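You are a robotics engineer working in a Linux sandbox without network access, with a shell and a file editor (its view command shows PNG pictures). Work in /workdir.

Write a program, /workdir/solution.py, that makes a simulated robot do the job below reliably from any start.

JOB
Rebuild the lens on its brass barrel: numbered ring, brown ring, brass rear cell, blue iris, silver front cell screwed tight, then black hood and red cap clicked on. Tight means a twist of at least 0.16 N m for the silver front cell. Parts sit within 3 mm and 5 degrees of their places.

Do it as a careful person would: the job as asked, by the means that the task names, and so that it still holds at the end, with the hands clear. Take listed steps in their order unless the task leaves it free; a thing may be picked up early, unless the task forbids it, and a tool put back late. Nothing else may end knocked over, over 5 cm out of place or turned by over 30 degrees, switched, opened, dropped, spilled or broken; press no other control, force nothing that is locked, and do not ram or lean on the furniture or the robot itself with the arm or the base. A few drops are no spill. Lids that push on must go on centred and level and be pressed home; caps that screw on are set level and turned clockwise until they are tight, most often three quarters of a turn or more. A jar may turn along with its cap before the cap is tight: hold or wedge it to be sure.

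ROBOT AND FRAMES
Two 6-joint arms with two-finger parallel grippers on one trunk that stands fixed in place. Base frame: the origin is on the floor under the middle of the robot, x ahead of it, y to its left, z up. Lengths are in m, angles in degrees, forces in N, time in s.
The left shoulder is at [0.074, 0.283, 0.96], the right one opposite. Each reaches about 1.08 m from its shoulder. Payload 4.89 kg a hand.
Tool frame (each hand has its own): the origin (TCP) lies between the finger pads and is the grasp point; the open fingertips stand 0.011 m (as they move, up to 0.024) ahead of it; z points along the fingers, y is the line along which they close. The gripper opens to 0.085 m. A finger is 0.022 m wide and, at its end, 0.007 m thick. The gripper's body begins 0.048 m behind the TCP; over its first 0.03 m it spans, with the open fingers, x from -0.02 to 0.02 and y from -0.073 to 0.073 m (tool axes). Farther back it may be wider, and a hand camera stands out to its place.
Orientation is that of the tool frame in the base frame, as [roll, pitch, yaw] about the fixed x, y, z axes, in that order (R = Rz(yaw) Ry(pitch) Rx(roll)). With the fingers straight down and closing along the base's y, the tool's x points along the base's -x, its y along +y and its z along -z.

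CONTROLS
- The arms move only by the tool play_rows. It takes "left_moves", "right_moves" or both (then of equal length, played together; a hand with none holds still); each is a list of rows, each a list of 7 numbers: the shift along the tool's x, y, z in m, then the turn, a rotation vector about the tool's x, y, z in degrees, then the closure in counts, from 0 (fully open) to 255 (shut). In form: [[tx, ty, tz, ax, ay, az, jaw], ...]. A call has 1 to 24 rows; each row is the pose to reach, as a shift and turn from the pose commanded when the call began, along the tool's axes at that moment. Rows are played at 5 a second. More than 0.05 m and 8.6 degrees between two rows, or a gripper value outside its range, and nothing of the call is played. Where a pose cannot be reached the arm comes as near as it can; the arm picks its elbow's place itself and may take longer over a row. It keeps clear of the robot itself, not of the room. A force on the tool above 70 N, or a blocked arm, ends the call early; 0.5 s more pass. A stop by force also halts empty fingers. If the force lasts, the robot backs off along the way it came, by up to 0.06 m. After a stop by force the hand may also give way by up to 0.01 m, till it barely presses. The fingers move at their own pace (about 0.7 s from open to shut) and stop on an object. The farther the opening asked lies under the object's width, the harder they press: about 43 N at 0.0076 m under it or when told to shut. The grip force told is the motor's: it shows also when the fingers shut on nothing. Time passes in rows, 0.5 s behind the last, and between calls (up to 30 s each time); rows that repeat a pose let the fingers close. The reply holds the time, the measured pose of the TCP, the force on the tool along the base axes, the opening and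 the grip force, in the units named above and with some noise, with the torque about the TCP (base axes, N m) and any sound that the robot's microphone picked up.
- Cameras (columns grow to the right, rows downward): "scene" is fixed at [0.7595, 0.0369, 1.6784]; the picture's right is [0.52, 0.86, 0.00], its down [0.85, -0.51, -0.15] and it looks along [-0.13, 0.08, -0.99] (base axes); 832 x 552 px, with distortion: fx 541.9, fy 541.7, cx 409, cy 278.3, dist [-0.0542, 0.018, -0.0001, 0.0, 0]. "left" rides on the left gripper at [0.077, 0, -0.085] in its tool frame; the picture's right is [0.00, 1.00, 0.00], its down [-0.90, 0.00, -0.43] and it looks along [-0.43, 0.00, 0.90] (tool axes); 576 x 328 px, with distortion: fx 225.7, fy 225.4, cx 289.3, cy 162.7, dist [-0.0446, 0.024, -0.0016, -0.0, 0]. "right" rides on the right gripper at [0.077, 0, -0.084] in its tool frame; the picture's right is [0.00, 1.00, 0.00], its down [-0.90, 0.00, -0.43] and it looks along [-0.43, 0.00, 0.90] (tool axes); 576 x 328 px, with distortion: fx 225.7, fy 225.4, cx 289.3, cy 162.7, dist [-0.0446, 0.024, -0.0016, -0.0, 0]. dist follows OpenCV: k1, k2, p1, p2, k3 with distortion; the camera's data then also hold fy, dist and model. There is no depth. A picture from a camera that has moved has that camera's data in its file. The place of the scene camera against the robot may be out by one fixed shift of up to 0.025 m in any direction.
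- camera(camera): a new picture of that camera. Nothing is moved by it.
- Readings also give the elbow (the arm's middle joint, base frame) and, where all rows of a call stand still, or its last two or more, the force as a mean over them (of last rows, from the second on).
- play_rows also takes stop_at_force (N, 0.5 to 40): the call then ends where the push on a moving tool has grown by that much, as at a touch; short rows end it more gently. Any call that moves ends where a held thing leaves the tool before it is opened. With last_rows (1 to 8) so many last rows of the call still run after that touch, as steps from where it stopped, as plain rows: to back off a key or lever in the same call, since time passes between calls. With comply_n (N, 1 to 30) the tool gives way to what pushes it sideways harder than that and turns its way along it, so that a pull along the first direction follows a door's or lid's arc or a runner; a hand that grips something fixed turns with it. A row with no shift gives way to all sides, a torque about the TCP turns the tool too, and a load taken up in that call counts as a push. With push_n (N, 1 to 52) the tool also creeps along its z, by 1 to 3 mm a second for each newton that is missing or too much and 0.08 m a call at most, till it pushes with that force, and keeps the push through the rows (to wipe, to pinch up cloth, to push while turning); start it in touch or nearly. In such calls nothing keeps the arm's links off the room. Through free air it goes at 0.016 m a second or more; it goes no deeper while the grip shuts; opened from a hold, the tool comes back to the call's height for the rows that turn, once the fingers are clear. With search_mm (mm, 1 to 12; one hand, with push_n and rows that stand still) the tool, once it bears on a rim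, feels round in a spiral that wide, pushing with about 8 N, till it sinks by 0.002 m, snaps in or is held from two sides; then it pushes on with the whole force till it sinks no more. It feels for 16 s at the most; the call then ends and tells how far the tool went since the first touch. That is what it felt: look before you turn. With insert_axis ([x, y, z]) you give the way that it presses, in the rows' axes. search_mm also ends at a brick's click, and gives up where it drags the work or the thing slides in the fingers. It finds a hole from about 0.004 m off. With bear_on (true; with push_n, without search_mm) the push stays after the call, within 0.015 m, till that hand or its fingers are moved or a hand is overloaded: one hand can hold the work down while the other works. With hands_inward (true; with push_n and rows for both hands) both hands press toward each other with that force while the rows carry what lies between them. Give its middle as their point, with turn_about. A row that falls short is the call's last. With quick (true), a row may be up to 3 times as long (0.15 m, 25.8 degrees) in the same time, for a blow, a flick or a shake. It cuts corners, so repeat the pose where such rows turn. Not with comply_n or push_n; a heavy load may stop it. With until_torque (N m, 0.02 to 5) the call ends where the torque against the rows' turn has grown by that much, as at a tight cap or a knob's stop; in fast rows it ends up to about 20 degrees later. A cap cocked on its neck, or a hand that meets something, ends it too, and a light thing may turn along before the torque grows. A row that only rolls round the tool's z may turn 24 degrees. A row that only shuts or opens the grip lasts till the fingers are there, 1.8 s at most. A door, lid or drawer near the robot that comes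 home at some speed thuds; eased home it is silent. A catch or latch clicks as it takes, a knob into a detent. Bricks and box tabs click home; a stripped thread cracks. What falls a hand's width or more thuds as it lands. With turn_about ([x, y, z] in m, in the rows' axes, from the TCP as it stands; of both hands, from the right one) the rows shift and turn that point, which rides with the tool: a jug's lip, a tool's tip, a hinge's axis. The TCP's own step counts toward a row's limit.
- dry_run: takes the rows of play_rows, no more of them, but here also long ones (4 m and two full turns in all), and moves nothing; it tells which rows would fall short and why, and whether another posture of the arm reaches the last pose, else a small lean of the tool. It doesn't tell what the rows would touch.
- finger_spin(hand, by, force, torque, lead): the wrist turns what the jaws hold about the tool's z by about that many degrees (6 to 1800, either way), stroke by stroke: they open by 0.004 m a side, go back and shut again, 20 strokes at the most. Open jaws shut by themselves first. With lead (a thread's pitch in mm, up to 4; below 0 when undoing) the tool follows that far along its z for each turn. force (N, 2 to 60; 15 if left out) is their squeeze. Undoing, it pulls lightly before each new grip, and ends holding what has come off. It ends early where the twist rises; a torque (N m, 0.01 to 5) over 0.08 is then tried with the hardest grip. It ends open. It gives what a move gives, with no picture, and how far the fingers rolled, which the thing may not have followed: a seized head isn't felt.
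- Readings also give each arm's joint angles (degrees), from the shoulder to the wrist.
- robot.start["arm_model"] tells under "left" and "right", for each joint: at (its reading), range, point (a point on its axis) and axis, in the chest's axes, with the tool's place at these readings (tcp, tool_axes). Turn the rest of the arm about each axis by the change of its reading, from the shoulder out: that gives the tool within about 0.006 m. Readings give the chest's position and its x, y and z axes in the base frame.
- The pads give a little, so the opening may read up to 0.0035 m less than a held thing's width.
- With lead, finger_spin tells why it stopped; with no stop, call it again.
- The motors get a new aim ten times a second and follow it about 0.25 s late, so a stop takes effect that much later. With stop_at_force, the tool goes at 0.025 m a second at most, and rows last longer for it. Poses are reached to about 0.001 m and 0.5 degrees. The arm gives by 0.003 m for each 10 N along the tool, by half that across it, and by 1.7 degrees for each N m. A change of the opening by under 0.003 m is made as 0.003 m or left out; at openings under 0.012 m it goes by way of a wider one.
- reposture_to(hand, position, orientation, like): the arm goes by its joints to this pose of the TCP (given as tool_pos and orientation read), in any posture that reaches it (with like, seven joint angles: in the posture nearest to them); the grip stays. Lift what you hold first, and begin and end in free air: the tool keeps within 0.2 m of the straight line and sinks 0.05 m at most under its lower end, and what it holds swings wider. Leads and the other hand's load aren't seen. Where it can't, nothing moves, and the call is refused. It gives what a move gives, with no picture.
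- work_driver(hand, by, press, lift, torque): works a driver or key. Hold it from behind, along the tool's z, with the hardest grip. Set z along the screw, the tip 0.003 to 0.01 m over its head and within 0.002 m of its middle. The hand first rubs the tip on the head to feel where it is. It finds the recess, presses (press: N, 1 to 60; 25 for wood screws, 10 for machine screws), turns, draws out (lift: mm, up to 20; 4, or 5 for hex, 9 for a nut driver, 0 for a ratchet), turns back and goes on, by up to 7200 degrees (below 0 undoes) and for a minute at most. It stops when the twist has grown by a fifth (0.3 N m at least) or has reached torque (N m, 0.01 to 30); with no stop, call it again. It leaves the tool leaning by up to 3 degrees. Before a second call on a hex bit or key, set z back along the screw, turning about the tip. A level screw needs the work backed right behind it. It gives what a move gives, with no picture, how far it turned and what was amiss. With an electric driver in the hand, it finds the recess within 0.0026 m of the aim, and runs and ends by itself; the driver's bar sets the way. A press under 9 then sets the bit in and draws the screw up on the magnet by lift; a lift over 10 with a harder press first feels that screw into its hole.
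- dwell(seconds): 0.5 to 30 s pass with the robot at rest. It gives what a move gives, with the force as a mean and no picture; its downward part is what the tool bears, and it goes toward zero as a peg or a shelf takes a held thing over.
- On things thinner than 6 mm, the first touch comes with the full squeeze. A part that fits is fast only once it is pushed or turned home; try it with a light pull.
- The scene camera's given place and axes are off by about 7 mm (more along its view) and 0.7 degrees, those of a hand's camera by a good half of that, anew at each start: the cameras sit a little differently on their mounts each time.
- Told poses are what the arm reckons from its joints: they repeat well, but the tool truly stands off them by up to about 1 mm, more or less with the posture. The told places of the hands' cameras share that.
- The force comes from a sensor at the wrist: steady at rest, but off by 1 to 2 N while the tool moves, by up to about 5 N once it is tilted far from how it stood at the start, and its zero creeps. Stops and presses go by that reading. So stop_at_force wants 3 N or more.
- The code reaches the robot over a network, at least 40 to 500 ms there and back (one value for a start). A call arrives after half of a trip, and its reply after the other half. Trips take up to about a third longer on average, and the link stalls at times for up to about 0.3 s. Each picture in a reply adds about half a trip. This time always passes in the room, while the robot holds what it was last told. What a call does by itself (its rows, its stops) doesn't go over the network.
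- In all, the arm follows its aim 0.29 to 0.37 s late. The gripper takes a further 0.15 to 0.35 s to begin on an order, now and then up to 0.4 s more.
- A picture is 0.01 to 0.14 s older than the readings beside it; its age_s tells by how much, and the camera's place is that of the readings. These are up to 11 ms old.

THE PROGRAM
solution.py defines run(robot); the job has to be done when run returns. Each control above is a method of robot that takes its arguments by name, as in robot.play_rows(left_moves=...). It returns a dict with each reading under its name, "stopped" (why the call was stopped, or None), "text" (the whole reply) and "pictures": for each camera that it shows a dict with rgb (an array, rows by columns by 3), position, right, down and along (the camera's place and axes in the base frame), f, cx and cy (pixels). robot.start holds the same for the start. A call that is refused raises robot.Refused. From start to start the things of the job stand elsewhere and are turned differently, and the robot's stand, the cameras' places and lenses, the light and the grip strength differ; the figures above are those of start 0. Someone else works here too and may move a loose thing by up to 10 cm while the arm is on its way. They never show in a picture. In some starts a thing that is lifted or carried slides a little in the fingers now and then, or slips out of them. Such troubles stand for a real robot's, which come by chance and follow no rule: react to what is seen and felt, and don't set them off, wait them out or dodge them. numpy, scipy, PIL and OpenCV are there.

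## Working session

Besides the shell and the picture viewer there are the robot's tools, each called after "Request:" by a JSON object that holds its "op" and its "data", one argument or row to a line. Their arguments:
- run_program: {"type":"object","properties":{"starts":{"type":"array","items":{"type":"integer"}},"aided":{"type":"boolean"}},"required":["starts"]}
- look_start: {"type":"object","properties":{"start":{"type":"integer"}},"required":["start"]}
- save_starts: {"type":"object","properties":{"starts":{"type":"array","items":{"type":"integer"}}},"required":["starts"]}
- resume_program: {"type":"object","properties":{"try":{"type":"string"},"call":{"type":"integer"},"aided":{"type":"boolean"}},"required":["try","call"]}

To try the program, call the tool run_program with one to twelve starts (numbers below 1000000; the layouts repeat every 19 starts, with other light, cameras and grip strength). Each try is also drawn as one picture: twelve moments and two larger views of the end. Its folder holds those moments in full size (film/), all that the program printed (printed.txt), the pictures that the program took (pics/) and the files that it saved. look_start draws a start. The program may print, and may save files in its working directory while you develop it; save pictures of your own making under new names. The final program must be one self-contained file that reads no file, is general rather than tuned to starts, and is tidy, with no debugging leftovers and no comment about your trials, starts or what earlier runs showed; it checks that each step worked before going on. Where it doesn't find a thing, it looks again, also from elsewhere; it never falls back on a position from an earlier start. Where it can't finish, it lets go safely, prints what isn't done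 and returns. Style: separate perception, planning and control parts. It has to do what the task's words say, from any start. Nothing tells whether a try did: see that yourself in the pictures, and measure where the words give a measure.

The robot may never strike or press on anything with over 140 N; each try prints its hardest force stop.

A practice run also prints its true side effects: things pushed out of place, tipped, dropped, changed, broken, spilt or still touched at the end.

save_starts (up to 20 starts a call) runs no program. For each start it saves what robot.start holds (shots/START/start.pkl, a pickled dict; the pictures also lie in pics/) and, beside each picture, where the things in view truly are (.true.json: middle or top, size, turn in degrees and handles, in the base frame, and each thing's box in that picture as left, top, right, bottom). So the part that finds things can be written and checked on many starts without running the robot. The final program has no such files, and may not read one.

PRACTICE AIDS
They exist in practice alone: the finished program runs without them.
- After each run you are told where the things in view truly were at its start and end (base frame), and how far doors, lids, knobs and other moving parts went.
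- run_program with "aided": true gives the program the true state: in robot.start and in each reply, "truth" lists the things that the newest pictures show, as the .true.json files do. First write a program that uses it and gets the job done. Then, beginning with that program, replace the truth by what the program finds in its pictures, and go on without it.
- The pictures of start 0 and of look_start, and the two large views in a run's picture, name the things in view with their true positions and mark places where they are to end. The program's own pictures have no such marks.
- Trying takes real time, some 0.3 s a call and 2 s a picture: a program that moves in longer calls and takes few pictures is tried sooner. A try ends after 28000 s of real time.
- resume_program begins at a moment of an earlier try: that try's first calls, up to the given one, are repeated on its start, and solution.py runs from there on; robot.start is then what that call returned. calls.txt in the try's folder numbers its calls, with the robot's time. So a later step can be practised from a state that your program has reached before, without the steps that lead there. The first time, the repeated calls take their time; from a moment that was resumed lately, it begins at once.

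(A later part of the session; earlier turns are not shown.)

```bash
cd /workdir && cat build.sh && wc -l src/*.py dev/*.py && cat src/a_model.py src/b_perception.py
```

```text
#!/bin/bash
# build.sh [dev]
cd /workdir
python3 - "$@" <<'P'
import sys
s="\n\n\n".join(open(f'src/{n}.py').read().strip('\n') for n in ('a_model','b_perception','c_planning','d_control'))+"\n"
if sys.argv[1:]: s+=open('dev/wrap.py').read()+"".join(open(f).read() for f in sys.argv[2:])
open('solution.py','w').write(s); compile(s,'solution.py','exec'); print(len(s.split('\n')),'lines')
P
  117 src/a_model.py
  244 src/b_perception.py
  162 src/c_planning.py
  497 src/d_control.py
   42 dev/base.py
   36 dev/fit1.py
   35 dev/fit2.py
   39 dev/fit3.py
   38 dev/geo.py
   13 dev/lib.py
   11 dev/mont.py
   45 dev/stat1.py
   10 dev/t_reach.py
   15 dev/t_start.py
   68 dev/wrap.py
 1372 total
"""Rebuild a lens on its brass barrel.

The arm that reaches the barrel best calibrates its camera on it and fits the
parts with its fingers straight down.  What lies beyond its reach is first
fetched nearer.  Lengths are in m and angles in degrees.
"""
from dataclasses import dataclass, replace

import cv2
import numpy as np
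from scipy.optimize import least_squares
from scipy.spatial.transform import Rotation

MM = 0.001
UP = np.array([0.0, 0.0, 1.0])
BENCH_Z = 0.74  # nominal height of the bench; the real one is felt for


# ---------------------------------------------------------------------------
# The things of the job
# ---------------------------------------------------------------------------

@dataclass(frozen=True)
class Rim:
    """A circular edge (mm), the arc of it that shows (0 faces the camera), and its kind."""
    radius: float
    height: float
    arc: tuple = (-180, 180)
    dark_inside: bool = False


@dataclass(frozen=True)
class Zone:
    """A flat ring (mm) and the bounds of its colour against the wood around."""
    inner: float
    outer: float
    height: float
    light: tuple = (-9, 9)
    red: tuple = (-9, 9)
    yellow: tuple = (-9, 9)


@dataclass(frozen=True)
class Shape:
    """A round thing standing upright; the first `top_rims` rims lie in its top."""
    name: str
    radius: float
    height: float
    rims: tuple
    top_rims: int
    zones: tuple


@dataclass(frozen=True)
class Part:
    """A shape and how it goes on; heights are those of its foot over the bench."""
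    shape: Shape
    entry: float           # where it meets the barrel or the parts on it
    rest: float            # where it comes to rest when merely set on
    seat: float            # where it ends
    grip_above: float      # the fingertips stay so far over its foot
    feel_gap: float        # opening at which the fingertips bear on its top
    fixing: str = "loose"  # or "screw", "click"
    ledge: tuple = ()      # for a click: the height on it where shut fingers push, and their gap

    @property
    def name(self):
        return self.shape.name


FAR, NEAR = (95, 265), (-55, 55)
GREY = dict(red=(-0.24, -0.03), yellow=(-0.30, -0.04))

BARREL = Shape(
    "brass barrel", 36 * MM, 60 * MM,
    (Rim(11.48, 58.8, dark_inside=True), Rim(15.85, 59.9, (115, 245)), Rim(27.0, 19.4, (-70, 70))), 1,
    (Zone(0, 9, 59, light=(-9, -0.3)),
     Zone(12.5, 15, 60, red=(-0.15, 0.25), yellow=(0.15, 9)),
     Zone(29.5, 34, 12, red=(-9, -0.12), yellow=(-9, -0.12))))

PARTS = (
    Part(Shape("numbered ring", 28 * MM, 12 * MM,
               (Rim(22.2, 12), Rim(27.3, 12, FAR)), 2,
               (Zone(23.2, 26.2, 12, light=(-0.6, 9), **GREY),
                Zone(0, 16, 12, red=(-0.15, 0.08), yellow=(-0.14, 0.1)))),
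         entry=32 * MM, rest=20 * MM, seat=20 * MM, grip_above=1 * MM, feel_gap=46 * MM),
    Part(Shape("brown ring", 28 * MM, 20 * MM,
               (Rim(20.3, 20), Rim(27.9, 20, FAR), Rim(28.1, 0.6, NEAR)), 2,
               (Zone(21.5, 26.5, 20, red=(0.1, 0.45), yellow=(-0.02, 0.3)),)),
         entry=52 * MM, rest=32 * MM, seat=32 * MM, grip_above=2 * MM, feel_gap=42 * MM),
    Part(Shape("brass rear cell", 11 * MM, 19 * MM,
               (Rim(9.4, 19, dark_inside=True), Rim(11.2, 0.8, NEAR)), 1,
               (Zone(9.9, 10.9, 18.5, red=(-0.08, 0.25), yellow=(0.0, 9)),
                Zone(0, 7.5, 19, red=(-0.2, 0.1), yellow=(-0.3, 0.15)))),
         entry=60 * MM, rest=52 * MM, seat=52 * MM, grip_above=9.5 * MM, feel_gap=17 * MM),
    Part(Shape("blue iris", 15.5 * MM, 14 * MM,
               (Rim(11.3, 14.3), Rim(15.5, 13.4, FAR), Rim(4.7, 14.3, dark_inside=True), Rim(15.3, 0.4, NEAR)), 2,
               (Zone(12, 14.8, 14, red=(-9, -0.08), yellow=(-9, -0.24)),)),
         entry=71 * MM, rest=60 * MM, seat=60 * MM, grip_above=1.5 * MM, feel_gap=22 * MM),
    Part(Shape("silver front cell", 26 * MM, 30.5 * MM,
               (Rim(19.3, 30.6, dark_inside=True),), 1,
               (Zone(20, 21.6, 30.3, **GREY),
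                Zone(0, 17, 30.5, red=(-0.22, 0.0), yellow=(-0.5, -0.1)))),
         entry=74 * MM, rest=55 * MM, seat=52 * MM, grip_above=2 * MM, feel_gap=39 * MM, fixing="screw"),
    Part(Shape("black hood", 27.3 * MM, 24 * MM,
               (Rim(25.0, 23.8, FAR), Rim(27.1, 0.3, (-70, 70))), 1,
               (Zone(23.7, 24.7, 24, light=(-9, -0.45), red=(-0.16, 0.05), yellow=(-0.2, 0.05)),)),
         entry=82.5 * MM, rest=75.5 * MM, seat=74.3 * MM, grip_above=2 * MM, feel_gap=42 * MM,
         fixing="click", ledge=(17 * MM, 50 * MM)),
    Part(Shape("red cap", 27.8 * MM, 11.4 * MM,
               (Rim(27.7, 11.1, FAR), Rim(27.7, 0.2, (-70, 70))), 1,
               (Zone(0, 25, 11.4, red=(0.2, 9), yellow=(-0.25, -0.02)),)),
         entry=98.3 * MM, rest=92 * MM, seat=90.5 * MM, grip_above=1 * MM, feel_gap=42 * MM,
         fixing="click", ledge=(11.4 * MM, 0)),
)


# ---------------------------------------------------------------------------
# Perception
# ---------------------------------------------------------------------------

def remap(image, pixels):
    """Bilinear samples of an image at an array (a, b, 2) of pixels."""
    return cv2.remap(image, pixels.astype(np.float32), None, cv2.INTER_LINEAR,
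                     borderMode=cv2.BORDER_REPLICATE)


def circle(radius, height, angles):
    """Points of level circles about the z axis."""
    return np.stack(np.broadcast_arrays(radius * np.cos(angles), radius * np.sin(angles), height), -1)


class View:
    """A picture with its camera.  `mount` shifts and turns the camera in its own axes."""

    def __init__(self, picture, mount=np.zeros(6)):
        u, _, vt = np.linalg.svd(np.column_stack([picture[k] for k in ("right", "down", "along")]))
        self.told = np.array(picture["position"], float), u @ vt
        self.focal = np.array([picture["f"], picture.get("fy", picture["f"])])
        self.middle = np.array([picture["cx"], picture["cy"]])
        self.dist = np.array(picture.get("dist", np.zeros(5)), float)
        self.size = np.array(picture["rgb"].shape[1::-1])
        self.log = np.log(cv2.GaussianBlur(picture["rgb"].astype(np.float32), (0, 0), 0.6) + 12)
        red, green, blue = cv2.split(self.log)
        self.tone = cv2.merge([(red + green + blue) / 3, red - green, green - blue])
        self.wood = self._wood_tone()
        self.remount(mount)

    def _wood_tone(self):
        tones = cv2.blur(self.tone, (5, 5))[::4, ::4].reshape(-1, 3)
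        warm = tones[(tones[:, 0] > 3.8) & (np.abs(tones[:, 1:] - 0.22) < 0.19).all(1)]
        if len(warm) < 50:
            return np.median(tones, 0)
        return np.median(warm[warm[:, 0] >= np.median(warm[:, 0])], 0)

    def remount(self, mount):
        position, axes = self.told
        self.position = position + axes @ mount[:3]
        self.axes = axes @ Rotation.from_rotvec(mount[3:]).as_matrix()

    def project(self, points):
        local = (points - self.position) @ self.axes
        x, y = (np.clip(local[..., i] / np.maximum(local[..., 2], 1e-3), -2, 2) for i in (0, 1))
        k1, k2, p1, p2, k3 = self.dist
        r2 = x * x + y * y
        gain = 1 + r2 * (k1 + r2 * (k2 + r2 * k3))
        bent = np.stack([x * gain + 2 * p1 * x * y + p2 * (r2 + 2 * x * x),
                         y * gain + 2 * p2 * x * y + p1 * (r2 + 2 * y * y)], -1)
        return bent * self.focal + self.middle

    def shows(self, pixels):
        return ((pixels >= 1) & (pixels <= self.size - 2)).all(-1)

    def bearing(self, point):
        """The direction from a point to the camera, seen from above (radians)."""
        return np.arctan2(self.position[1] - point[1], self.position[0] - point[0])

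    def tones(self, foot, inner, outer, height):
        """The tones (light, red, yellow) on a level ring round an upright axis."""
        ring = circle(np.linspace(inner, outer, 5)[:, None], height, np.radians(np.arange(0, 360, 7.5)))
        pixels = self.project(foot + ring)
        return remap(self.tone, pixels)[self.shows(pixels)]


@dataclass
class Sighting:
    """Where a thing's foot is, how its axis leans and how well its rims match (0 to 1)."""
    foot: np.ndarray
    lean: float
    match: float


def rim_points(shape, bearing, spacing=5):
    """Points on the rims that show, paired with points just beyond (2, n, 3), and which are dark inside."""
    arcs = [(rim, bearing + np.radians(np.arange(*rim.arc, spacing))) for rim in shape.rims]
    points = [np.concatenate([circle(rim.radius, rim.height, angles + step) for rim, angles in arcs])
              for step in (0, 0.01)]
    return np.array(points) * MM, np.concatenate([np.full(len(angles), rim.dark_inside) for rim, angles in arcs])


def find_edges(view, curve, dark_inside, reach):
    """The strongest edges within `reach` px across a curve: places, normals and strengths."""
    along = curve[1] - curve[0]
    along /= np.linalg.norm(along, axis=1, keepdims=True) + 1e-9
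    across = along[:, ::-1] * [-1, 1]
    offsets = np.arange(-reach - 1, reach + 1.01, 0.25)
    lines = curve[0][:, None] + offsets[:, None] * across[:, None]
    profile = sum(np.exp(remap(view.log, lines + k * along[:, None]) / 2) for k in (-1, 0, 1)) / 3
    change = profile[:, 4:] - profile[:, :-4]
    fitting = ~dark_inside[:, None] | (change.sum(2) > 0)
    slope = cv2.GaussianBlur(np.linalg.norm(change, axis=2) * fitting, (5, 1), 1)
    offsets = offsets[2:-2]
    best = np.argmax(slope * np.exp(-0.5 * (offsets / reach) ** 2), 1).clip(1, len(offsets) - 2)
    before, peak, after = (slope[np.arange(len(best)), best + k] for k in (-1, 0, 1))
    shift = (0.5 * (before - after) / np.minimum(before - 2 * peak + after, -1e-6)).clip(-1, 1)
    places = curve[0] + (offsets[best] + 0.25 * shift)[:, None] * across
    return places, across, np.minimum(peak / 0.5, 1) * view.shows(places)


def fit_curves(views, curves, dark_inside, spread, reaches=(3, 2, 1.5)):
    """Find the x, near zero within `spread`, that lays curves(x) on the edges of the views."""
    spread = np.asarray(spread, float)
    scaled = np.zeros(len(spread))

    def misses(values):
        return np.concatenate([((curve[0] - places) * across).sum(1)
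                               for curve, (places, across, _) in zip(curves(values * spread), edges)])

    for reach in reaches:
        edges = [find_edges(view, curve, dark_inside, reach) for view, curve in zip(views, curves(scaled * spread))]
        weights = np.concatenate([edge[2] for edge in edges])
        scaled = least_squares(lambda values: np.r_[misses(values) * weights, 0.3 * values], scaled,
                               loss="cauchy", f_scale=0.15 * reach, max_nfev=10).x
    return scaled * spread, float(np.mean(weights * (np.abs(misses(scaled)) < 0.8)))


def fit_shape(view, shape, foot, spread=(5 * MM, 5 * MM, 0), lean=0):
    """Refine the place of a thing; `spread` and `lean` tell how far it may be off."""
    points, dark_inside = rim_points(shape, view.bearing(foot))
    middle = UP * shape.height / 2

    def curves(x):
        turn = Rotation.from_rotvec([x[3], x[4], 0]).as_matrix()
        return [view.project(foot + x[:3] + middle + (points - middle) @ turn.T)]

    x, match = fit_curves([view], curves, dark_inside, [*spread, np.radians(lean), np.radians(lean)])
    return Sighting(foot + x[:3], float(np.degrees(np.hypot(x[3], x[4]))), match)


def has_colours(view, shape, foot):
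    """Whether the colours at a place are those of the shape."""
    around = view.tones(foot, shape.radius + 8 * MM, shape.radius + 22 * MM, shape.height)
    if len(around) < 60:
        return False
    wooden = around[(np.abs(around[:, 1:] - view.wood[1:]) < 0.12).all(1) & (around[:, 0] > 3.4)]
    wood = np.median(wooden, 0) if len(wooden) > 40 else view.wood
    for zone in shape.zones:
        tones = view.tones(foot, zone.inner * MM, zone.outer * MM, zone.height * MM)
        if len(tones) < 120:
            return False
        low, high = np.transpose([zone.light, zone.red, zone.yellow])
        tone = np.median(tones, 0) - wood
        if ((tone < low) | (tone > high)).any():
            return False
    return True


def circle_peaks(view, shape, centre, span, count):
    """Places within `span` of `centre`, level with it, where edges run round like the top rims."""
    rims = shape.rims[:shape.top_rims]
    top = centre + UP * rims[0].height * MM
    cell = np.clip(np.linalg.norm(top - view.position) / view.focal[0], 0.6 * MM, 1.2 * MM)
    radii = [rim.radius * MM / cell for rim in rims]
    margin = int(max(radii)) + 3
    steps = np.arange(-int(span / cell) - margin, int(span / cell) + margin + 1) * cell
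    grid = np.stack(np.broadcast_arrays(steps[None], steps[:, None], 0.0), -1)
    pixels = view.project(top + grid)
    plan = remap(view.log, pixels)
    dx, dy = (cv2.Sobel(plan, cv2.CV_32F, *order) / 8 for order in ((1, 0), (0, 1)))
    xx, yy, xy = (dx * dx).sum(2), (dy * dy).sum(2), (dx * dy).sum(2)
    scale = (view.shows(pixels) / (xx + yy + 0.025 ** 2)).astype(np.float32)
    y, x = np.mgrid[-margin:margin + 1, -margin:margin + 1]
    rings = [np.exp(-0.5 * ((np.hypot(x, y) - radius) / 0.6) ** 2) for radius in radii]
    kernel = np.mean([ring / ring.sum() for ring in rings], 0) * np.exp(2j * np.arctan2(y, x))
    score = (cv2.filter2D((xx - yy) * scale, -1, kernel.real)
             + cv2.filter2D(2 * xy * scale, -1, kernel.imag))
    score[np.linalg.norm(grid, axis=2) > span] = 0
    rows, columns = np.nonzero((score > 0.3) & (score >= cv2.dilate(score, np.ones((5, 5)))))
    order = np.argsort(-score[rows, columns])[:count]
    return [(float(score[i, j]), centre + grid[i, j]) for i, j in zip(rows[order], columns[order])]


def find_shape(view, shape, centre, span, lifts=(0,), spread=(5 * MM, 5 * MM, 0), not_at=None):
    """The best sighting of a shape round `centre`, with its foot at one of `lifts` over it."""
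    peaks = [peak for lift in lifts for peak in circle_peaks(view, shape, centre + UP * lift, span, 40)]
    peaks = [(score, foot) for score, foot in sorted(peaks, key=lambda peak: -peak[0])
             if (not_at is None or np.linalg.norm((foot - not_at)[:2]) > 50 * MM)
             and has_colours(view, shape, foot)]
    fits = [(score, fit_shape(view, shape, foot, spread)) for score, foot in peaks[:4]]
    fits = [(score + seen.match / 2, seen) for score, seen in fits if seen.match > 0.35 and score + seen.match / 2 > 0.85]
    return max(fits, key=lambda fit: fit[0])[1] if fits else None


def calibrate(views, foot):
    """From views of the barrel: its foot, the camera's mount and how well they fit."""
    models, feet = [], []
    for view in views:
        seen = find_shape(view, BARREL, foot, 20 * MM, spread=(5 * MM,) * 3)
        if seen:
            points, dark_inside = rim_points(BARREL, view.bearing(foot))
            models.append((view, points))
            feet.append(seen.foot)
    if len(models) < 4:
        return foot, np.zeros(6), 0.0
    targets = [view.project(place + points[0]) for (view, points), place in zip(models, feet)]
    spread = np.array([20 * MM] * 2 + [4 * MM, 4 * MM, 7 * MM] + [np.radians(0.5)] * 3)

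    def curves(x):
        for view, _ in models:
            view.remount(x[2:])
        return [view.project(foot + [x[0], x[1], 0] + points) for view, points in models]

    def rough_misses(values):
        misses = [(curve[0] - target).ravel() for curve, target in zip(curves(values * spread), targets)]
        return np.concatenate(misses + [values])

    rough = least_squares(rough_misses, np.zeros(8), loss="soft_l1").x * spread
    fine, match = fit_curves([view for view, _ in models], lambda x: curves(rough + x), dark_inside, spread)
    x = rough + fine
    return foot + [x[0], x[1], 0], x[2:], match


class Clutter:
    """Where a view shows something else than bare wood; `hidden` is a cloud of points that covers it."""

    def __init__(self, view, hidden):
        tone = cv2.GaussianBlur(view.tone, (0, 0), 1.2)
        slope = np.hypot(*(cv2.Sobel(tone[..., 0], cv2.CV_32F, *order) / 8 for order in ((1, 0), (0, 1))))
        tint = np.abs(tone[..., 1:] - view.wood[1:] - [0.02, 0.03]).max(2)
        self.view = view
        self.busy = ((slope > 0.07) | (tint > 0.13) | (tone[..., 0] < 3.3)).astype(np.float32)
        cv2.fillConvexPoly(self.busy, cv2.convexHull(np.round(view.project(hidden)).astype(np.int32)), np.nan)

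    def at(self, points):
        """Per point of the bench: 1 if it is taken, 0 if it is free, NaN if it doesn't show."""
        pixels = self.view.project(points)
        column, row = np.clip(np.round(pixels), 0, self.view.size - 1).astype(int).T
        return np.where(self.view.shows(pixels), self.busy[row, column], np.nan)


def find_held(view, shape, foot):
    """A sighting of a thing in the fingers, which may have slid from `foot`."""
    seen = find_shape(view, shape, foot, 10 * MM, lifts=np.arange(-10, 5, 2) * MM, spread=(3 * MM,) * 3)
    return seen and fit_shape(view, shape, seen.foot, (3 * MM,) * 3, lean=5)


def has_slid(view, foot, seen_foot):
    """Whether two places differ by more than a view's doubt, which is greatest along its ray."""
    ray = (foot - view.position) / np.linalg.norm(foot - view.position)
    shift = seen_foot - foot
    return np.hypot(np.linalg.norm(np.cross(shift, ray)), 0.3 * shift @ ray) > 1.3 * MM
```

```bash
cd /workdir && cat src/c_planning.py
```

```text
# ---------------------------------------------------------------------------
# Planning
# ---------------------------------------------------------------------------

WIDEST = 85 * MM
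FINGER_HALF_WIDTH = 11 * MM


@dataclass(frozen=True)
class Pose:
    """A tool pose.  At yaw 0 the camera is on the robot's side; tilt swings the tips away from it."""
    position: np.ndarray
    yaw: float = 0.0
    tilt: float = 0.0

    @property
    def axes(self):
        return Rotation.from_euler("yz", [180 - self.tilt, self.yaw], degrees=True).as_matrix()

    def moved(self, shift):
        return replace(self, position=self.position + shift)

    def at_height(self, z):
        return self.moved(UP * (z - self.position[2]))

    def toward(self, other, share):
        return Pose(*(a + (b - a) * share for a, b in zip((self.position, self.yaw, self.tilt),
                                                          (other.position, other.yaw, other.tilt))))

    def place(self, points):
        """Tool-frame points in the base frame."""
        return self.position + points @ self.axes.T


class Reach:
    """What an arm can reach, from the lengths of its links."""

    def __init__(self, model, chest_position, chest_axes):
        points = np.array(chest_position) + np.array(model["point"] + [model["tcp"]]) @ np.array(chest_axes)
        axes = np.array(model["axis"]) @ np.array(chest_axes)
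        links = np.diff(points[[1, 3, 4]], axis=0)
        self.base = points[0]
        self.stretch = np.linalg.norm(np.cross(links, axes[1]), axis=1).sum()
        self.wrist, self.tool = np.abs(axes[[5, 6]] @ (points[7] - points[5]))
        self.offset = (points[6] - points[0]) @ axes[1]
        self.roll_limit = min(np.abs(model["range"][6])) - 8

    def heading(self, pose):
        """The direction of the arm's plane."""
        x, y, _ = pose.position - self.tool * pose.axes[:, 2] - self.base
        return np.degrees(np.arctan2(y, x) - np.arcsin(np.clip(self.offset / np.hypot(x, y), -1, 1)))

    def spare(self, pose):
        """How much farther the elbow could stretch."""
        heading = np.radians(self.heading(pose))
        side = np.array([-np.sin(heading), np.cos(heading), 0])
        forward = np.cross(pose.axes[:, 2], side)
        wrist = (pose.position - self.tool * pose.axes[:, 2] - self.base
                 - self.wrist * forward / np.linalg.norm(forward))
        return self.stretch - np.linalg.norm(wrist - (wrist @ side) * side)

    def allows(self, *poses, spare=8 * MM):
        return all(self.spare(pose) >= spare and abs(pose.yaw - self.heading(pose)) <= self.roll_limit
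                   for pose in poses)

    def facing(self, position):
        """Fingers straight down at a position, with the wrist in the middle of its range."""
        return Pose(position, self.heading(Pose(position)))

    def drawn_in(self, pose):
        """The pose, moved toward the shoulder as far as is needed to reach it."""
        inward = (self.base - pose.position) * [1, 1, 0]
        poses = (pose.moved(inward * share) for share in np.arange(0, 0.6, 0.001))
        return next((near for near in poses if self.spare(near) >= 4 * MM), pose)


def tips_ahead(opening):
    """How far the fingertips stand ahead of the TCP."""
    return np.interp(opening / MM, [0, 11, 25, 38, 52, 62, 72, 85],
                     [23.8, 24.2, 23.9, 22.8, 20.5, 18.4, 15.4, 11.0]) * MM


def finger_points(opening, side):
    """Points on the outside of one finger, in the tool frame."""
    half, tip = opening / 2, tips_ahead(opening)
    sections = [(0.011, half, tip), (0.011, half + 0.008, tip), (0.011, half + 0.015, tip - 0.022),
                (0.014, half + 0.022, tip - 0.04), (0.02, half + 0.034, -0.045), (0.02, half, -0.045)]
    return np.array([(x * k, y * side, z) for x, y, z in sections for k in (-1, 0, 1)])


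def hand_points(opening):
    """Points on the underside of the hand and its camera, in the tool frame."""
    camera = [(x, y, z) for x, z in ((0.055, -0.08), (0.1, -0.068)) for y in (-0.025, 0, 0.025)]
    body = circle(0.04, -0.06, np.radians(np.arange(0, 360, 45)))
    return np.vstack([finger_points(opening, 1), finger_points(opening, -1), camera, body])


def column(shape, foot):
    """Points that wrap a standing thing."""
    angles = np.radians(np.arange(0, 360, 20))
    return foot + np.vstack([circle(shape.radius + 3 * MM, z, angles) for z in (-2 * MM, shape.height + 2 * MM)])


def raised(pose, opening, floor):
    """The pose at the height where the hand's lowest point is at `floor`."""
    return pose.moved(UP * (floor - pose.place(hand_points(opening))[:, 2].min()))


def grasp_pose(shape, foot, above, yaw, tilt=0.0):
    """The pose that takes a standing thing with the fingers' lowest corner `above` its foot."""
    axes = Pose(foot, yaw, tilt).axes
    slope = axes[2, 0]
    aim = np.array([-FINGER_HALF_WIDTH * slope, 0, tips_ahead(2 * shape.radius)])
    corner_drop = FINGER_HALF_WIDTH * abs(slope) * (1 - abs(slope))
    return Pose(foot + UP * (above + corner_drop) - axes @ aim, yaw, tilt)


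def clearance(points, posts):
    """The least gap between points and upright posts, given as rows of x, y, radius and top."""
    beside = np.linalg.norm(points[:, None, :2] - posts[:, :2], axis=2) - posts[:, 2]
    return np.maximum(beside, points[:, None, 2] - posts[:, 3]).min()


def crowding(pose, opening, bench_z, posts, clutter):
    """A cost for how near the hand comes to known things and to whatever else is seen."""
    points = pose.place(hand_points(opening))
    low = points[points[:, 2] < bench_z + 45 * MM]
    weights = 1 / (1 + (low[:, 2] - bench_z) / (10 * MM))
    seen = np.nan_to_num(clutter.at(low * [1, 1, 0] + UP * bench_z), nan=0.15) if clutter else 0
    gap = clearance(points, posts)
    return (max(0, 1 - gap / (20 * MM)) * 4 + 20 * (gap < 3 * MM)
            + 6 * (seen * weights).sum() / weights.sum())


def grasps(reach, shape, foot, above, opening, tilts):
    """For each yaw, the least tilted grasp that the arm can reach and lift from."""
    heading = reach.facing(foot).yaw
    for yaw in heading + np.arange(-165, 166, 15):
        outward = 1 if abs(yaw - heading) < 90 else -1
        for tilt in tilts:
            pose = grasp_pose(shape, foot, above, yaw, outward * tilt)
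            if (reach.allows(pose, pose.moved(UP * 40 * MM))
                    and pose.place(hand_points(opening))[:, 2].min() > foot[2]):
                yield pose
                break


def free_spots(shape, region, posts, clutter):
    """Feet inside the convex hull of `region` (bench points) with bare wood around, and their gaps."""
    hull = cv2.convexHull(region[:, :2].astype(np.float32))
    low, high = region.min(0), region.max(0)
    patch = circle(np.linspace(0, shape.radius + 20 * MM, 6)[:, None], 0.0,
                   np.radians(np.arange(0, 360, 15))).reshape(-1, 3)
    for x in np.arange(low[0], high[0], 12 * MM):
        for y in np.arange(low[1], high[1], 12 * MM):
            foot = np.array([x, y, low[2]])
            gap = clearance(foot[None], posts) - shape.radius
            if gap > 22 * MM and cv2.pointPolygonTest(hull, (float(x), float(y)), True) > 0:
                if np.nan_to_num(clutter.at(foot + patch), nan=0.2).mean() < 0.03:
                    yield foot, gap
```

```bash
cd /workdir && cat src/d_control.py
```

```text
# ---------------------------------------------------------------------------
# Control: one arm
# ---------------------------------------------------------------------------

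class Trouble(Exception):
    """A step did not work out."""


class Arm:
    """An arm with its gripper and camera."""

    SHUT = 255

    def __init__(self, robot, side):
        start = robot.start
        self.robot, self.side, self.reply = robot, side, start
        self.reach = Reach(start["arm_model"][side], start["chest position"], start["chest axes"])
        self.aim = self.position, self.rotation  # the commanded pose, from which rows count
        self.jaw = 0
        self.lens = None          # the camera's told offset from the TCP, in its own axes
        self.mount = np.zeros(6)  # and how it truly sits
        self.barrel = None        # the barrel's foot as this arm measures it, if it reaches it

    def read(self, name):
        return np.array(self.reply[f"{self.side}_{name}"], float)

    @property
    def opening(self):
        return float(self.read("grip_width"))

    @property
    def position(self):
        return self.read("tool_pos")

    @property
    def rotation(self):
        return Rotation.from_euler("xyz", self.read("orientation"), degrees=True)

    @property
    def pose(self):
        axes = self.rotation.as_matrix()
        pose = Pose(self.position, np.degrees(np.arctan2(-axes[0, 1], axes[1, 1])),
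                    -np.degrees(np.arcsin(axes[2, 0])))
        heading = self.reach.heading(pose)
        return replace(pose, yaw=heading + (pose.yaw - heading + 180) % 360 - 180)

    def look(self):
        """A view whose camera is placed by the tool's reading."""
        picture = self.robot.camera(camera=self.side)["pictures"][self.side]
        axes = np.column_stack([picture[key] for key in ("right", "down", "along")])
        if self.lens is None:
            self.lens = (picture["position"] - self.position) @ axes
        return View({**picture, "position": self.position + axes @ self.lens}, self.mount)

    def play(self, aims, **options):
        """Play positions and rotations as rows; gives why the call was stopped, or None."""
        origin, back = self.aim[0], self.aim[1].inv()
        rows = [[*back.apply(position - origin).tolist(), *(back * rotation).as_rotvec(degrees=True).tolist(), self.jaw]
                for position, rotation in aims]
        try:
            self.reply = self.robot.play_rows(**{f"{self.side}_moves": rows}, **options)
        except self.robot.Refused as refusal:
            raise Trouble(f"a move was refused: {refusal}") from None
        self.aim = (self.position, self.rotation) if self.reply["stopped"] else aims[-1]
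        return self.reply["stopped"]

    def stay(self, rows=2, **options):
        return self.play([self.aim] * rows, **options)

    def move(self, target, step=30 * MM, turn=7, **options):
        """Go straight to a pose in rows of at most `step` and `turn`; gives why it stopped, or None."""
        start = self.pose
        count = int(max(np.linalg.norm(target.position - start.position) / step,
                        (abs(target.yaw - start.yaw) + abs(target.tilt - start.tilt)) / turn)) + 1
        poses = [self.reach.drawn_in(start.toward(target, k / count)) for k in range(1, count + 1)]
        aims = [(pose.position, Rotation.from_matrix(pose.axes)) for pose in poses + poses[-1:]]
        per_call = min(24, int(170 / turn))
        for first in range(0, len(aims), per_call):
            if self.play(aims[first:first + per_call], **options):
                return self.reply["stopped"]
        return None

    def go(self, target, **options):
        """A move through free air, where the readings also tell how far the aim has drifted."""
        stopped = self.move(target, **options)
        if stopped:
            raise Trouble(stopped)
        position, rotation = self.aim
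        drift = self.position - position
        share = 1 if np.linalg.norm(drift) > 1.2 * MM else 0.3
        twist = Rotation.from_rotvec(share * (self.rotation * rotation.inv()).as_rotvec())
        self.aim = position + share * drift, twist * rotation

    def approach(self, target):
        self.go(target, step=5 * MM, stop_at_force=6)

    def touches(self, target):
        """Creep toward a pose; tells whether something was met on the way."""
        return bool(self.move(target, step=1.2 * MM, stop_at_force=4))

    def rise(self, floor):
        above = raised(self.pose, self.opening, floor)
        if above.position[2] > self.position[2] + 2 * MM:
            self.go(above)

    def travel(self, target, floor, opening=None):
        """Go over a pose, with the hand's lowest point no lower than `floor`; set the opening on the way."""
        self.rise(floor)
        if opening is not None:
            self.jaw = jaw_for(opening)
        self.go(raised(target, opening or self.opening, floor))

    def open_to(self, opening):
        self.jaw = jaw_for(opening)
        self.stay()

    def holds(self, shape):
        return self.jaw == self.SHUT and abs(self.opening - 2 * shape.radius) < 4 * MM

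    def over_barrel(self, height, opening):
        """The pose on the barrel's axis with the fingertips at a height over its foot."""
        return self.reach.facing(self.barrel + UP * (height + tips_ahead(opening)))

    def push(self, forces):
        """Press along the tool, harder and harder until it snaps, and ease off; tells whether it snapped."""
        snapped = False
        for force in forces:
            stopped = self.stay(8, push_n=force)
            snapped = "snap" in str(self.reply.get("heard"))
            if snapped or stopped:
                break
        self.stay(8, push_n=2)
        self.aim = self.position, self.aim[1]
        return snapped


def jaw_for(opening):
    return int(np.clip(round((85.6 * MM - opening) / (0.3355 * MM)), 0, Arm.SHUT))


# ---------------------------------------------------------------------------
# Control: the job
# ---------------------------------------------------------------------------

BENCH_MIDDLE = np.array([0.75, 0.0, BENCH_Z])
GRIP_MARGIN = 13 * MM
TIGHT = 0.27  # N m, well over what the job asks
TRIES = 7


class Job:
    """The state of the work and its steps."""

    def __init__(self, robot):
        self.robot = robot
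        self.arms = [Arm(robot, "left"), Arm(robot, "right")]
        self.arm = None              # the one at work; the other is parked
        self.barrel = BENCH_MIDDLE
        self.stack = BARREL.height   # height of the barrel with what is on it
        self.scene_error = np.zeros(3)
        self.places = {}             # where the parts that lie on the bench were last seen
        self.known_bench = []        # all places where something has stood
        self.bumps = []              # posts where a finger met something unseen
        self.hold = np.zeros(3)      # the foot of the held part, in the tool frame
        self.on_barrel = False       # whether the part in work is thought to be there

    @property
    def floor(self):
        """The height above which the hand may travel."""
        return self.barrel[2] + self.stack + 30 * MM

    # -- getting ready ------------------------------------------------------

    def park(self, arm):
        arm.rise(self.floor + 30 * MM)
        arm.go(arm.reach.facing(arm.reach.base + [0.45, 0, 0.12]), step=40 * MM)

    def use(self, arm):
        if self.arm not in (None, arm):
            self.park(self.arm)
        self.arm = arm
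        return arm

    def scene_view(self):
        if self.arm:
            self.park(self.arm)
        view = View(self.robot.camera(camera="scene")["pictures"]["scene"])
        view.position = view.position - self.scene_error
        return view

    def survey(self):
        """Find the barrel and, roughly, the parts."""
        for arm in self.arms:
            self.park(arm)
        view = self.scene_view()
        seen = find_shape(view, BARREL, BENCH_MIDDLE, 0.5)
        if not seen:
            raise Trouble("the barrel was not found")
        self.barrel = seen.foot
        for arm in sorted(self.arms, key=lambda arm: arm.reach.spare(arm.reach.facing(self.barrel))):
            self.gauge(self.use(arm))
        self.scene_error = (seen.foot - self.barrel) * [1, 1, 0]
        view.position = view.position - self.scene_error
        for part in PARTS:
            seen = find_shape(view, part.shape, self.barrel, 0.45, not_at=self.barrel)
            if seen:
                self.note(part, seen.foot)

    def gauge(self, arm):
        """Measure the barrel's place and the camera's mount against each other."""
        arm.travel(arm.reach.facing(self.barrel), self.floor + 30 * MM, WIDEST)
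        seen = find_shape(arm.look(), BARREL, self.barrel, 80 * MM, spread=(5 * MM,) * 3)
        if not seen:
            raise Trouble("the hand camera does not show the barrel")
        foot = np.array([*seen.foot[:2], self.barrel[2]])
        views = []
        for height, side, turn in ((90, 50, 100), (15, 0, 100), (15, 0, -100), (90, -50, -100), (90, 0, 0), (15, 0, 0)):
            pose = arm.reach.facing(foot + UP * (self.stack + height * MM + tips_ahead(WIDEST)))
            pose = replace(pose, yaw=pose.yaw + turn)
            arm.go(pose.moved(pose.axes[:, 1] * side * MM))
            views.append(arm.look())
        foot, mount, match = calibrate(views, foot)
        if match > 0.5 and arm.reach.allows(arm.reach.facing(foot + UP * 0.15), spare=12 * MM):
            arm.barrel = foot
            top = self.feel_top(22 * MM, BARREL.height, 15 * MM)
            foot, mount, match = calibrate(views, foot + UP * (top - BARREL.height))
            arm.barrel = foot
        if match < 0.5:
            raise Trouble("the barrel could not be measured")
        self.barrel, arm.mount = foot, mount

    def feel_top(self, gap, height, leeway):
        """Lower the fingertips on the stack; gives where they bear, or None if not near `height`."""
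        arm = self.arm
        arm.travel(arm.over_barrel(height, gap), arm.barrel[2] + max(height, self.stack) + leeway, gap)
        if not (arm.move(arm.over_barrel(height + 4 * MM, gap), step=2.5 * MM, stop_at_force=4)
                or arm.touches(arm.over_barrel(height - leeway, gap))):
            return None
        top = arm.position[2] - tips_ahead(arm.opening) - arm.barrel[2]
        return top

    # -- finding and taking a part ------------------------------------------

    def note(self, part, foot):
        self.places[part] = foot
        self.known_bench.append(foot)

    def posts(self, part):
        """What stands in the way of taking a part, as rows of x, y, radius and top."""
        x, y, z = self.barrel
        others = [(*foot[:2], other.shape.radius, foot[2] + other.shape.height)
                  for other, foot in self.places.items() if other is not part]
        return np.array([(x, y, 28 * MM, z + self.stack), (x, y, 38 * MM, z + 12 * MM), *others, *self.bumps])

    def plan_grasp(self, part, foot, clutter=None):
        """The best arm and grasp: upright by an arm that can fit the part, else any."""
        opening = 2 * part.shape.radius + GRIP_MARGIN
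        posts = self.posts(part)

        def cost(option):
            arm, pose = option
            return (crowding(pose, opening, foot[2], posts, clutter) + 0.05 * abs(pose.tilt)
                    + 0.002 * abs(pose.yaw - arm.reach.heading(pose)) + (arm is not self.arm))

        fitters = [arm for arm in self.arms if arm.barrel is not None]
        for arms, tilts in ((fitters, (0,)), (self.arms, range(0, 51, 5))):
            options = [(arm, pose) for arm in arms
                       for pose in grasps(arm.reach, part.shape, foot, part.grip_above, opening, tilts)]
            if options:
                return min(options, key=cost)
        raise Trouble("it is out of reach")

    def plan_spot(self, part, clutter):
        """A free spot from which an arm can take the part upright and fit it."""
        spots = [(min(gap, 45 * MM) - 0.1 * np.linalg.norm(spot - self.places[part]), spot)
                 for spot, gap in free_spots(part.shape, np.array(self.known_bench), self.posts(part), clutter)
                 if any(arm.barrel is not None and arm.reach.allows(arm.reach.facing(spot + UP * 0.07), spare=20 * MM)
                        for arm in self.arms)]
        if not spots:
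            raise Trouble("there is no free spot for it")
        return max(spots, key=lambda option: option[0])[1]

    def hints(self, part):
        """Places worth a look, the likeliest first."""
        if part in self.places:
            yield self.places[part]
        seen = find_shape(self.scene_view(), part.shape, self.barrel, 0.45, not_at=self.barrel)
        if seen:
            yield seen.foot

    def look_at(self, part, hint, extra):
        arm, grasp = self.plan_grasp(part, hint)
        self.use(arm).travel(grasp, self.floor + extra, WIDEST)
        view = arm.look()
        return find_shape(view, part.shape, np.array([*hint[:2], self.barrel[2]]), 0.14, not_at=self.barrel), view

    def locate(self, part):
        """Note where the part stands; gives what else is seen around it."""
        for hint in self.hints(part):
            for extra in (20 * MM, 150 * MM):
                seen, view = self.look_at(part, hint, extra)
                if seen and np.linalg.norm(seen.foot - hint) > 30 * MM:
                    seen, view = self.look_at(part, seen.foot, 20 * MM)
                if seen:
                    self.note(part, seen.foot)
                    return Clutter(view, column(part.shape, seen.foot))
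        raise Trouble("it was not found")

    def pick(self, part, grasp):
        """Grip the part where it stands on the bench, after a last look from close by."""
        arm, shape, foot = self.arm, part.shape, self.places[part]
        arm.travel(grasp, self.floor, 2 * shape.radius + GRIP_MARGIN)
        arm.approach(grasp.moved(UP * 35 * MM))
        seen = find_shape(arm.look(), shape, foot, 10 * MM)
        if not seen:
            raise Trouble("it is no longer where it was seen")
        self.places[part] = seen.foot
        grasp = grasp.moved(seen.foot - foot)
        if np.linalg.norm(seen.foot - foot) > 2 * MM:
            arm.approach(grasp.moved(UP * 35 * MM))
        if arm.move(grasp, step=3 * MM, stop_at_force=5):
            tips = [arm.pose.place(finger_points(arm.opening, side))[:6].mean(0) for side in (1, -1)]
            self.bumps += [(x, y, 5 * MM, z) for x, y, z in tips]
            raise Trouble("a finger met something")
        self.grip(part, seen.foot)

    def grip(self, part, foot):
        arm = self.arm
        arm.open_to(0)
        if not arm.holds(part.shape):
            raise Trouble("the fingers did not close on it")
        self.hold = arm.rotation.inv().apply(foot - arm.position) * [1, 0, 1]

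    def put_down(self, part, spot):
        """Carry the held part to a spot on the bench and let go."""
        arm = self.arm
        pose = arm.pose
        pose = replace(pose, position=spot - pose.axes @ self.hold)
        arm.travel(pose, self.floor)
        if not arm.move(pose.moved(UP * 10 * MM), step=4 * MM, stop_at_force=4):
            arm.touches(pose.moved(UP * -3 * MM))
        arm.open_to(2 * part.shape.radius + GRIP_MARGIN)
        self.note(part, spot)

    def take(self, part):
        """End with the part in the upright fingers of an arm that reaches the barrel."""
        for _ in range(3):
            clutter = self.locate(part)
            arm, grasp = self.plan_grasp(part, self.places[part], clutter)
            self.use(arm)
            if arm.barrel is not None and not grasp.tilt:
                return self.pick(part, grasp)
            spot = self.plan_spot(part, clutter)
            self.pick(part, grasp)
            self.put_down(part, spot)
        raise Trouble("it could not be brought within reach")

    # -- fitting a part -----------------------------------------------------

    def check_hold(self, part):
        """See whether the part has slid in the fingers, and allow for that."""
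        arm = self.arm
        if not arm.holds(part.shape):
            raise Trouble("it slipped out of the fingers")
        view, foot = arm.look(), arm.position + arm.rotation.apply(self.hold)
        seen = find_held(view, part.shape, foot)
        if seen and has_slid(view, foot, seen.foot):
            self.hold = arm.rotation.inv().apply(seen.foot - arm.position) * [1, 0, 1]

    def set_on(self, part):
        """Carry the held part over the barrel, lower it to where it rests and let go."""
        arm = self.arm
        upright = arm.reach.facing(arm.barrel)

        def with_foot_at(height):
            return upright.moved(UP * height - upright.axes @ self.hold)

        def is_down():
            return arm.position[2] < with_foot_at(part.rest + 2.5 * MM).position[2]

        for _ in range(3):
            arm.travel(upright, self.floor)
            self.check_hold(part)
            if not arm.move(with_foot_at(self.stack + 8 * MM), step=4 * MM, stop_at_force=4):
                arm.touches(with_foot_at(part.rest - 4 * MM))
            if not is_down():
                arm.stay(4, push_n=8, search_mm=3)
            if not is_down():
                self.check_hold(part)
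            if is_down():
                arm.open_to(2 * part.shape.radius + GRIP_MARGIN)
                self.places.pop(part, None)
                self.on_barrel = True
                return
        raise Trouble("it does not go on")

    def gap_to_seat(self, part):
        """How far over its seat the part is felt to stand."""
        top = part.seat + part.shape.height
        felt = self.feel_top(part.feel_gap, top, 8 * MM)
        if felt is None or felt < top - 2 * MM:
            self.on_barrel = False
            raise Trouble("it is not on the barrel")
        return felt - top

    def tighten(self, grip_pose):
        """With the hardest grip, turn on by small steps; tells whether the twist has reached its mark."""
        arm = self.arm
        arm.open_to(arm.opening + GRIP_MARGIN)
        arm.go(grip_pose, turn=20)
        idle = arm.read("moment")[2]
        arm.open_to(0)
        for turned in np.arange(1.5, 46, 1.5):
            arm.move(replace(grip_pose, yaw=grip_pose.yaw - turned))
            if arm.read("moment")[2] - idle >= TIGHT:
                return True
        return False

    def screw(self, part):
        """Turn the part clockwise, stroke by stroke, until it is tight."""
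        arm, width = self.arm, 2 * part.shape.radius
        middle = arm.over_barrel(part.rest + 5 * MM, width)
        first, last = (replace(middle, yaw=middle.yaw + turn) for turn in (155, -155))
        arm.open_to(width + GRIP_MARGIN)
        arm.go(middle)
        for _ in range(10):
            arm.go(first, turn=20)
            idle = arm.read("moment")[2]
            arm.open_to(width - 4.5 * MM)
            stiff = arm.move(last, turn=10, push_n=4, until_torque=0.1) or arm.read("moment")[2] - idle > 0.12
            tight = stiff and self.tighten(middle)
            arm.open_to(width + GRIP_MARGIN)
            if tight:
                return
        raise Trouble("it did not come tight")

    def click(self, part):
        """Press the part home; tells whether it was heard to snap."""
        arm = self.arm
        height, gap = part.ledge
        pose = arm.over_barrel(part.rest + height + 1.5 * MM, gap)
        arm.travel(pose, arm.barrel[2] + part.rest + part.shape.height + 8 * MM, gap + GRIP_MARGIN if gap else 0)
        arm.approach(pose)
        arm.open_to(0)
        snapped = arm.push((20, 30, 40, 52))
        if gap:
            arm.open_to(gap + GRIP_MARGIN)
        return snapped

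    def fit(self, part):
        """One attempt at a part, from where things stand."""
        if not self.on_barrel:
            self.take(part)
            self.set_on(part)
        limit = 1.5 * MM
        if part.fixing == "screw":
            self.screw(part)
        if part.fixing == "click" and not self.click(part):
            limit = 0.5 * MM
        gap = self.gap_to_seat(part)
        if gap > limit:
            raise Trouble(f"it stands {gap / MM:.1f} mm over its seat")
        self.stack = max(self.stack, part.seat + part.shape.height)
        self.on_barrel, self.bumps = False, []

    def recover(self, part):
        """Leave the hand empty and clear."""
        arm = self.arm
        if arm.holds(part.shape) and not self.on_barrel:
            self.put_down(part, self.places[part])
        elif arm.jaw == Arm.SHUT and arm.opening < 5 * MM and not self.on_barrel:
            self.places[part] = np.array([*arm.position[:2], self.barrel[2]])
        else:
            arm.open_to(min(WIDEST, max(arm.opening, 2 * part.shape.radius + GRIP_MARGIN)))
        arm.rise(self.floor)

    def run(self):
        """Gives the parts that could not be fitted."""
        self.survey()
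        for index, part in enumerate(PARTS):
            for _ in range(3):
                try:
                    self.fit(part)
                    break
                except Trouble as trouble:
                    print(f"{part.name}: {trouble}")
                    self.recover(part)
            else:
                return PARTS[index:]
        return ()


def run(robot):
    job = Job(robot)
    left = job.run()
    job.park(job.arm)
    print("Not done: " + ", ".join(part.name for part in left) if left else "The lens is rebuilt.")
```

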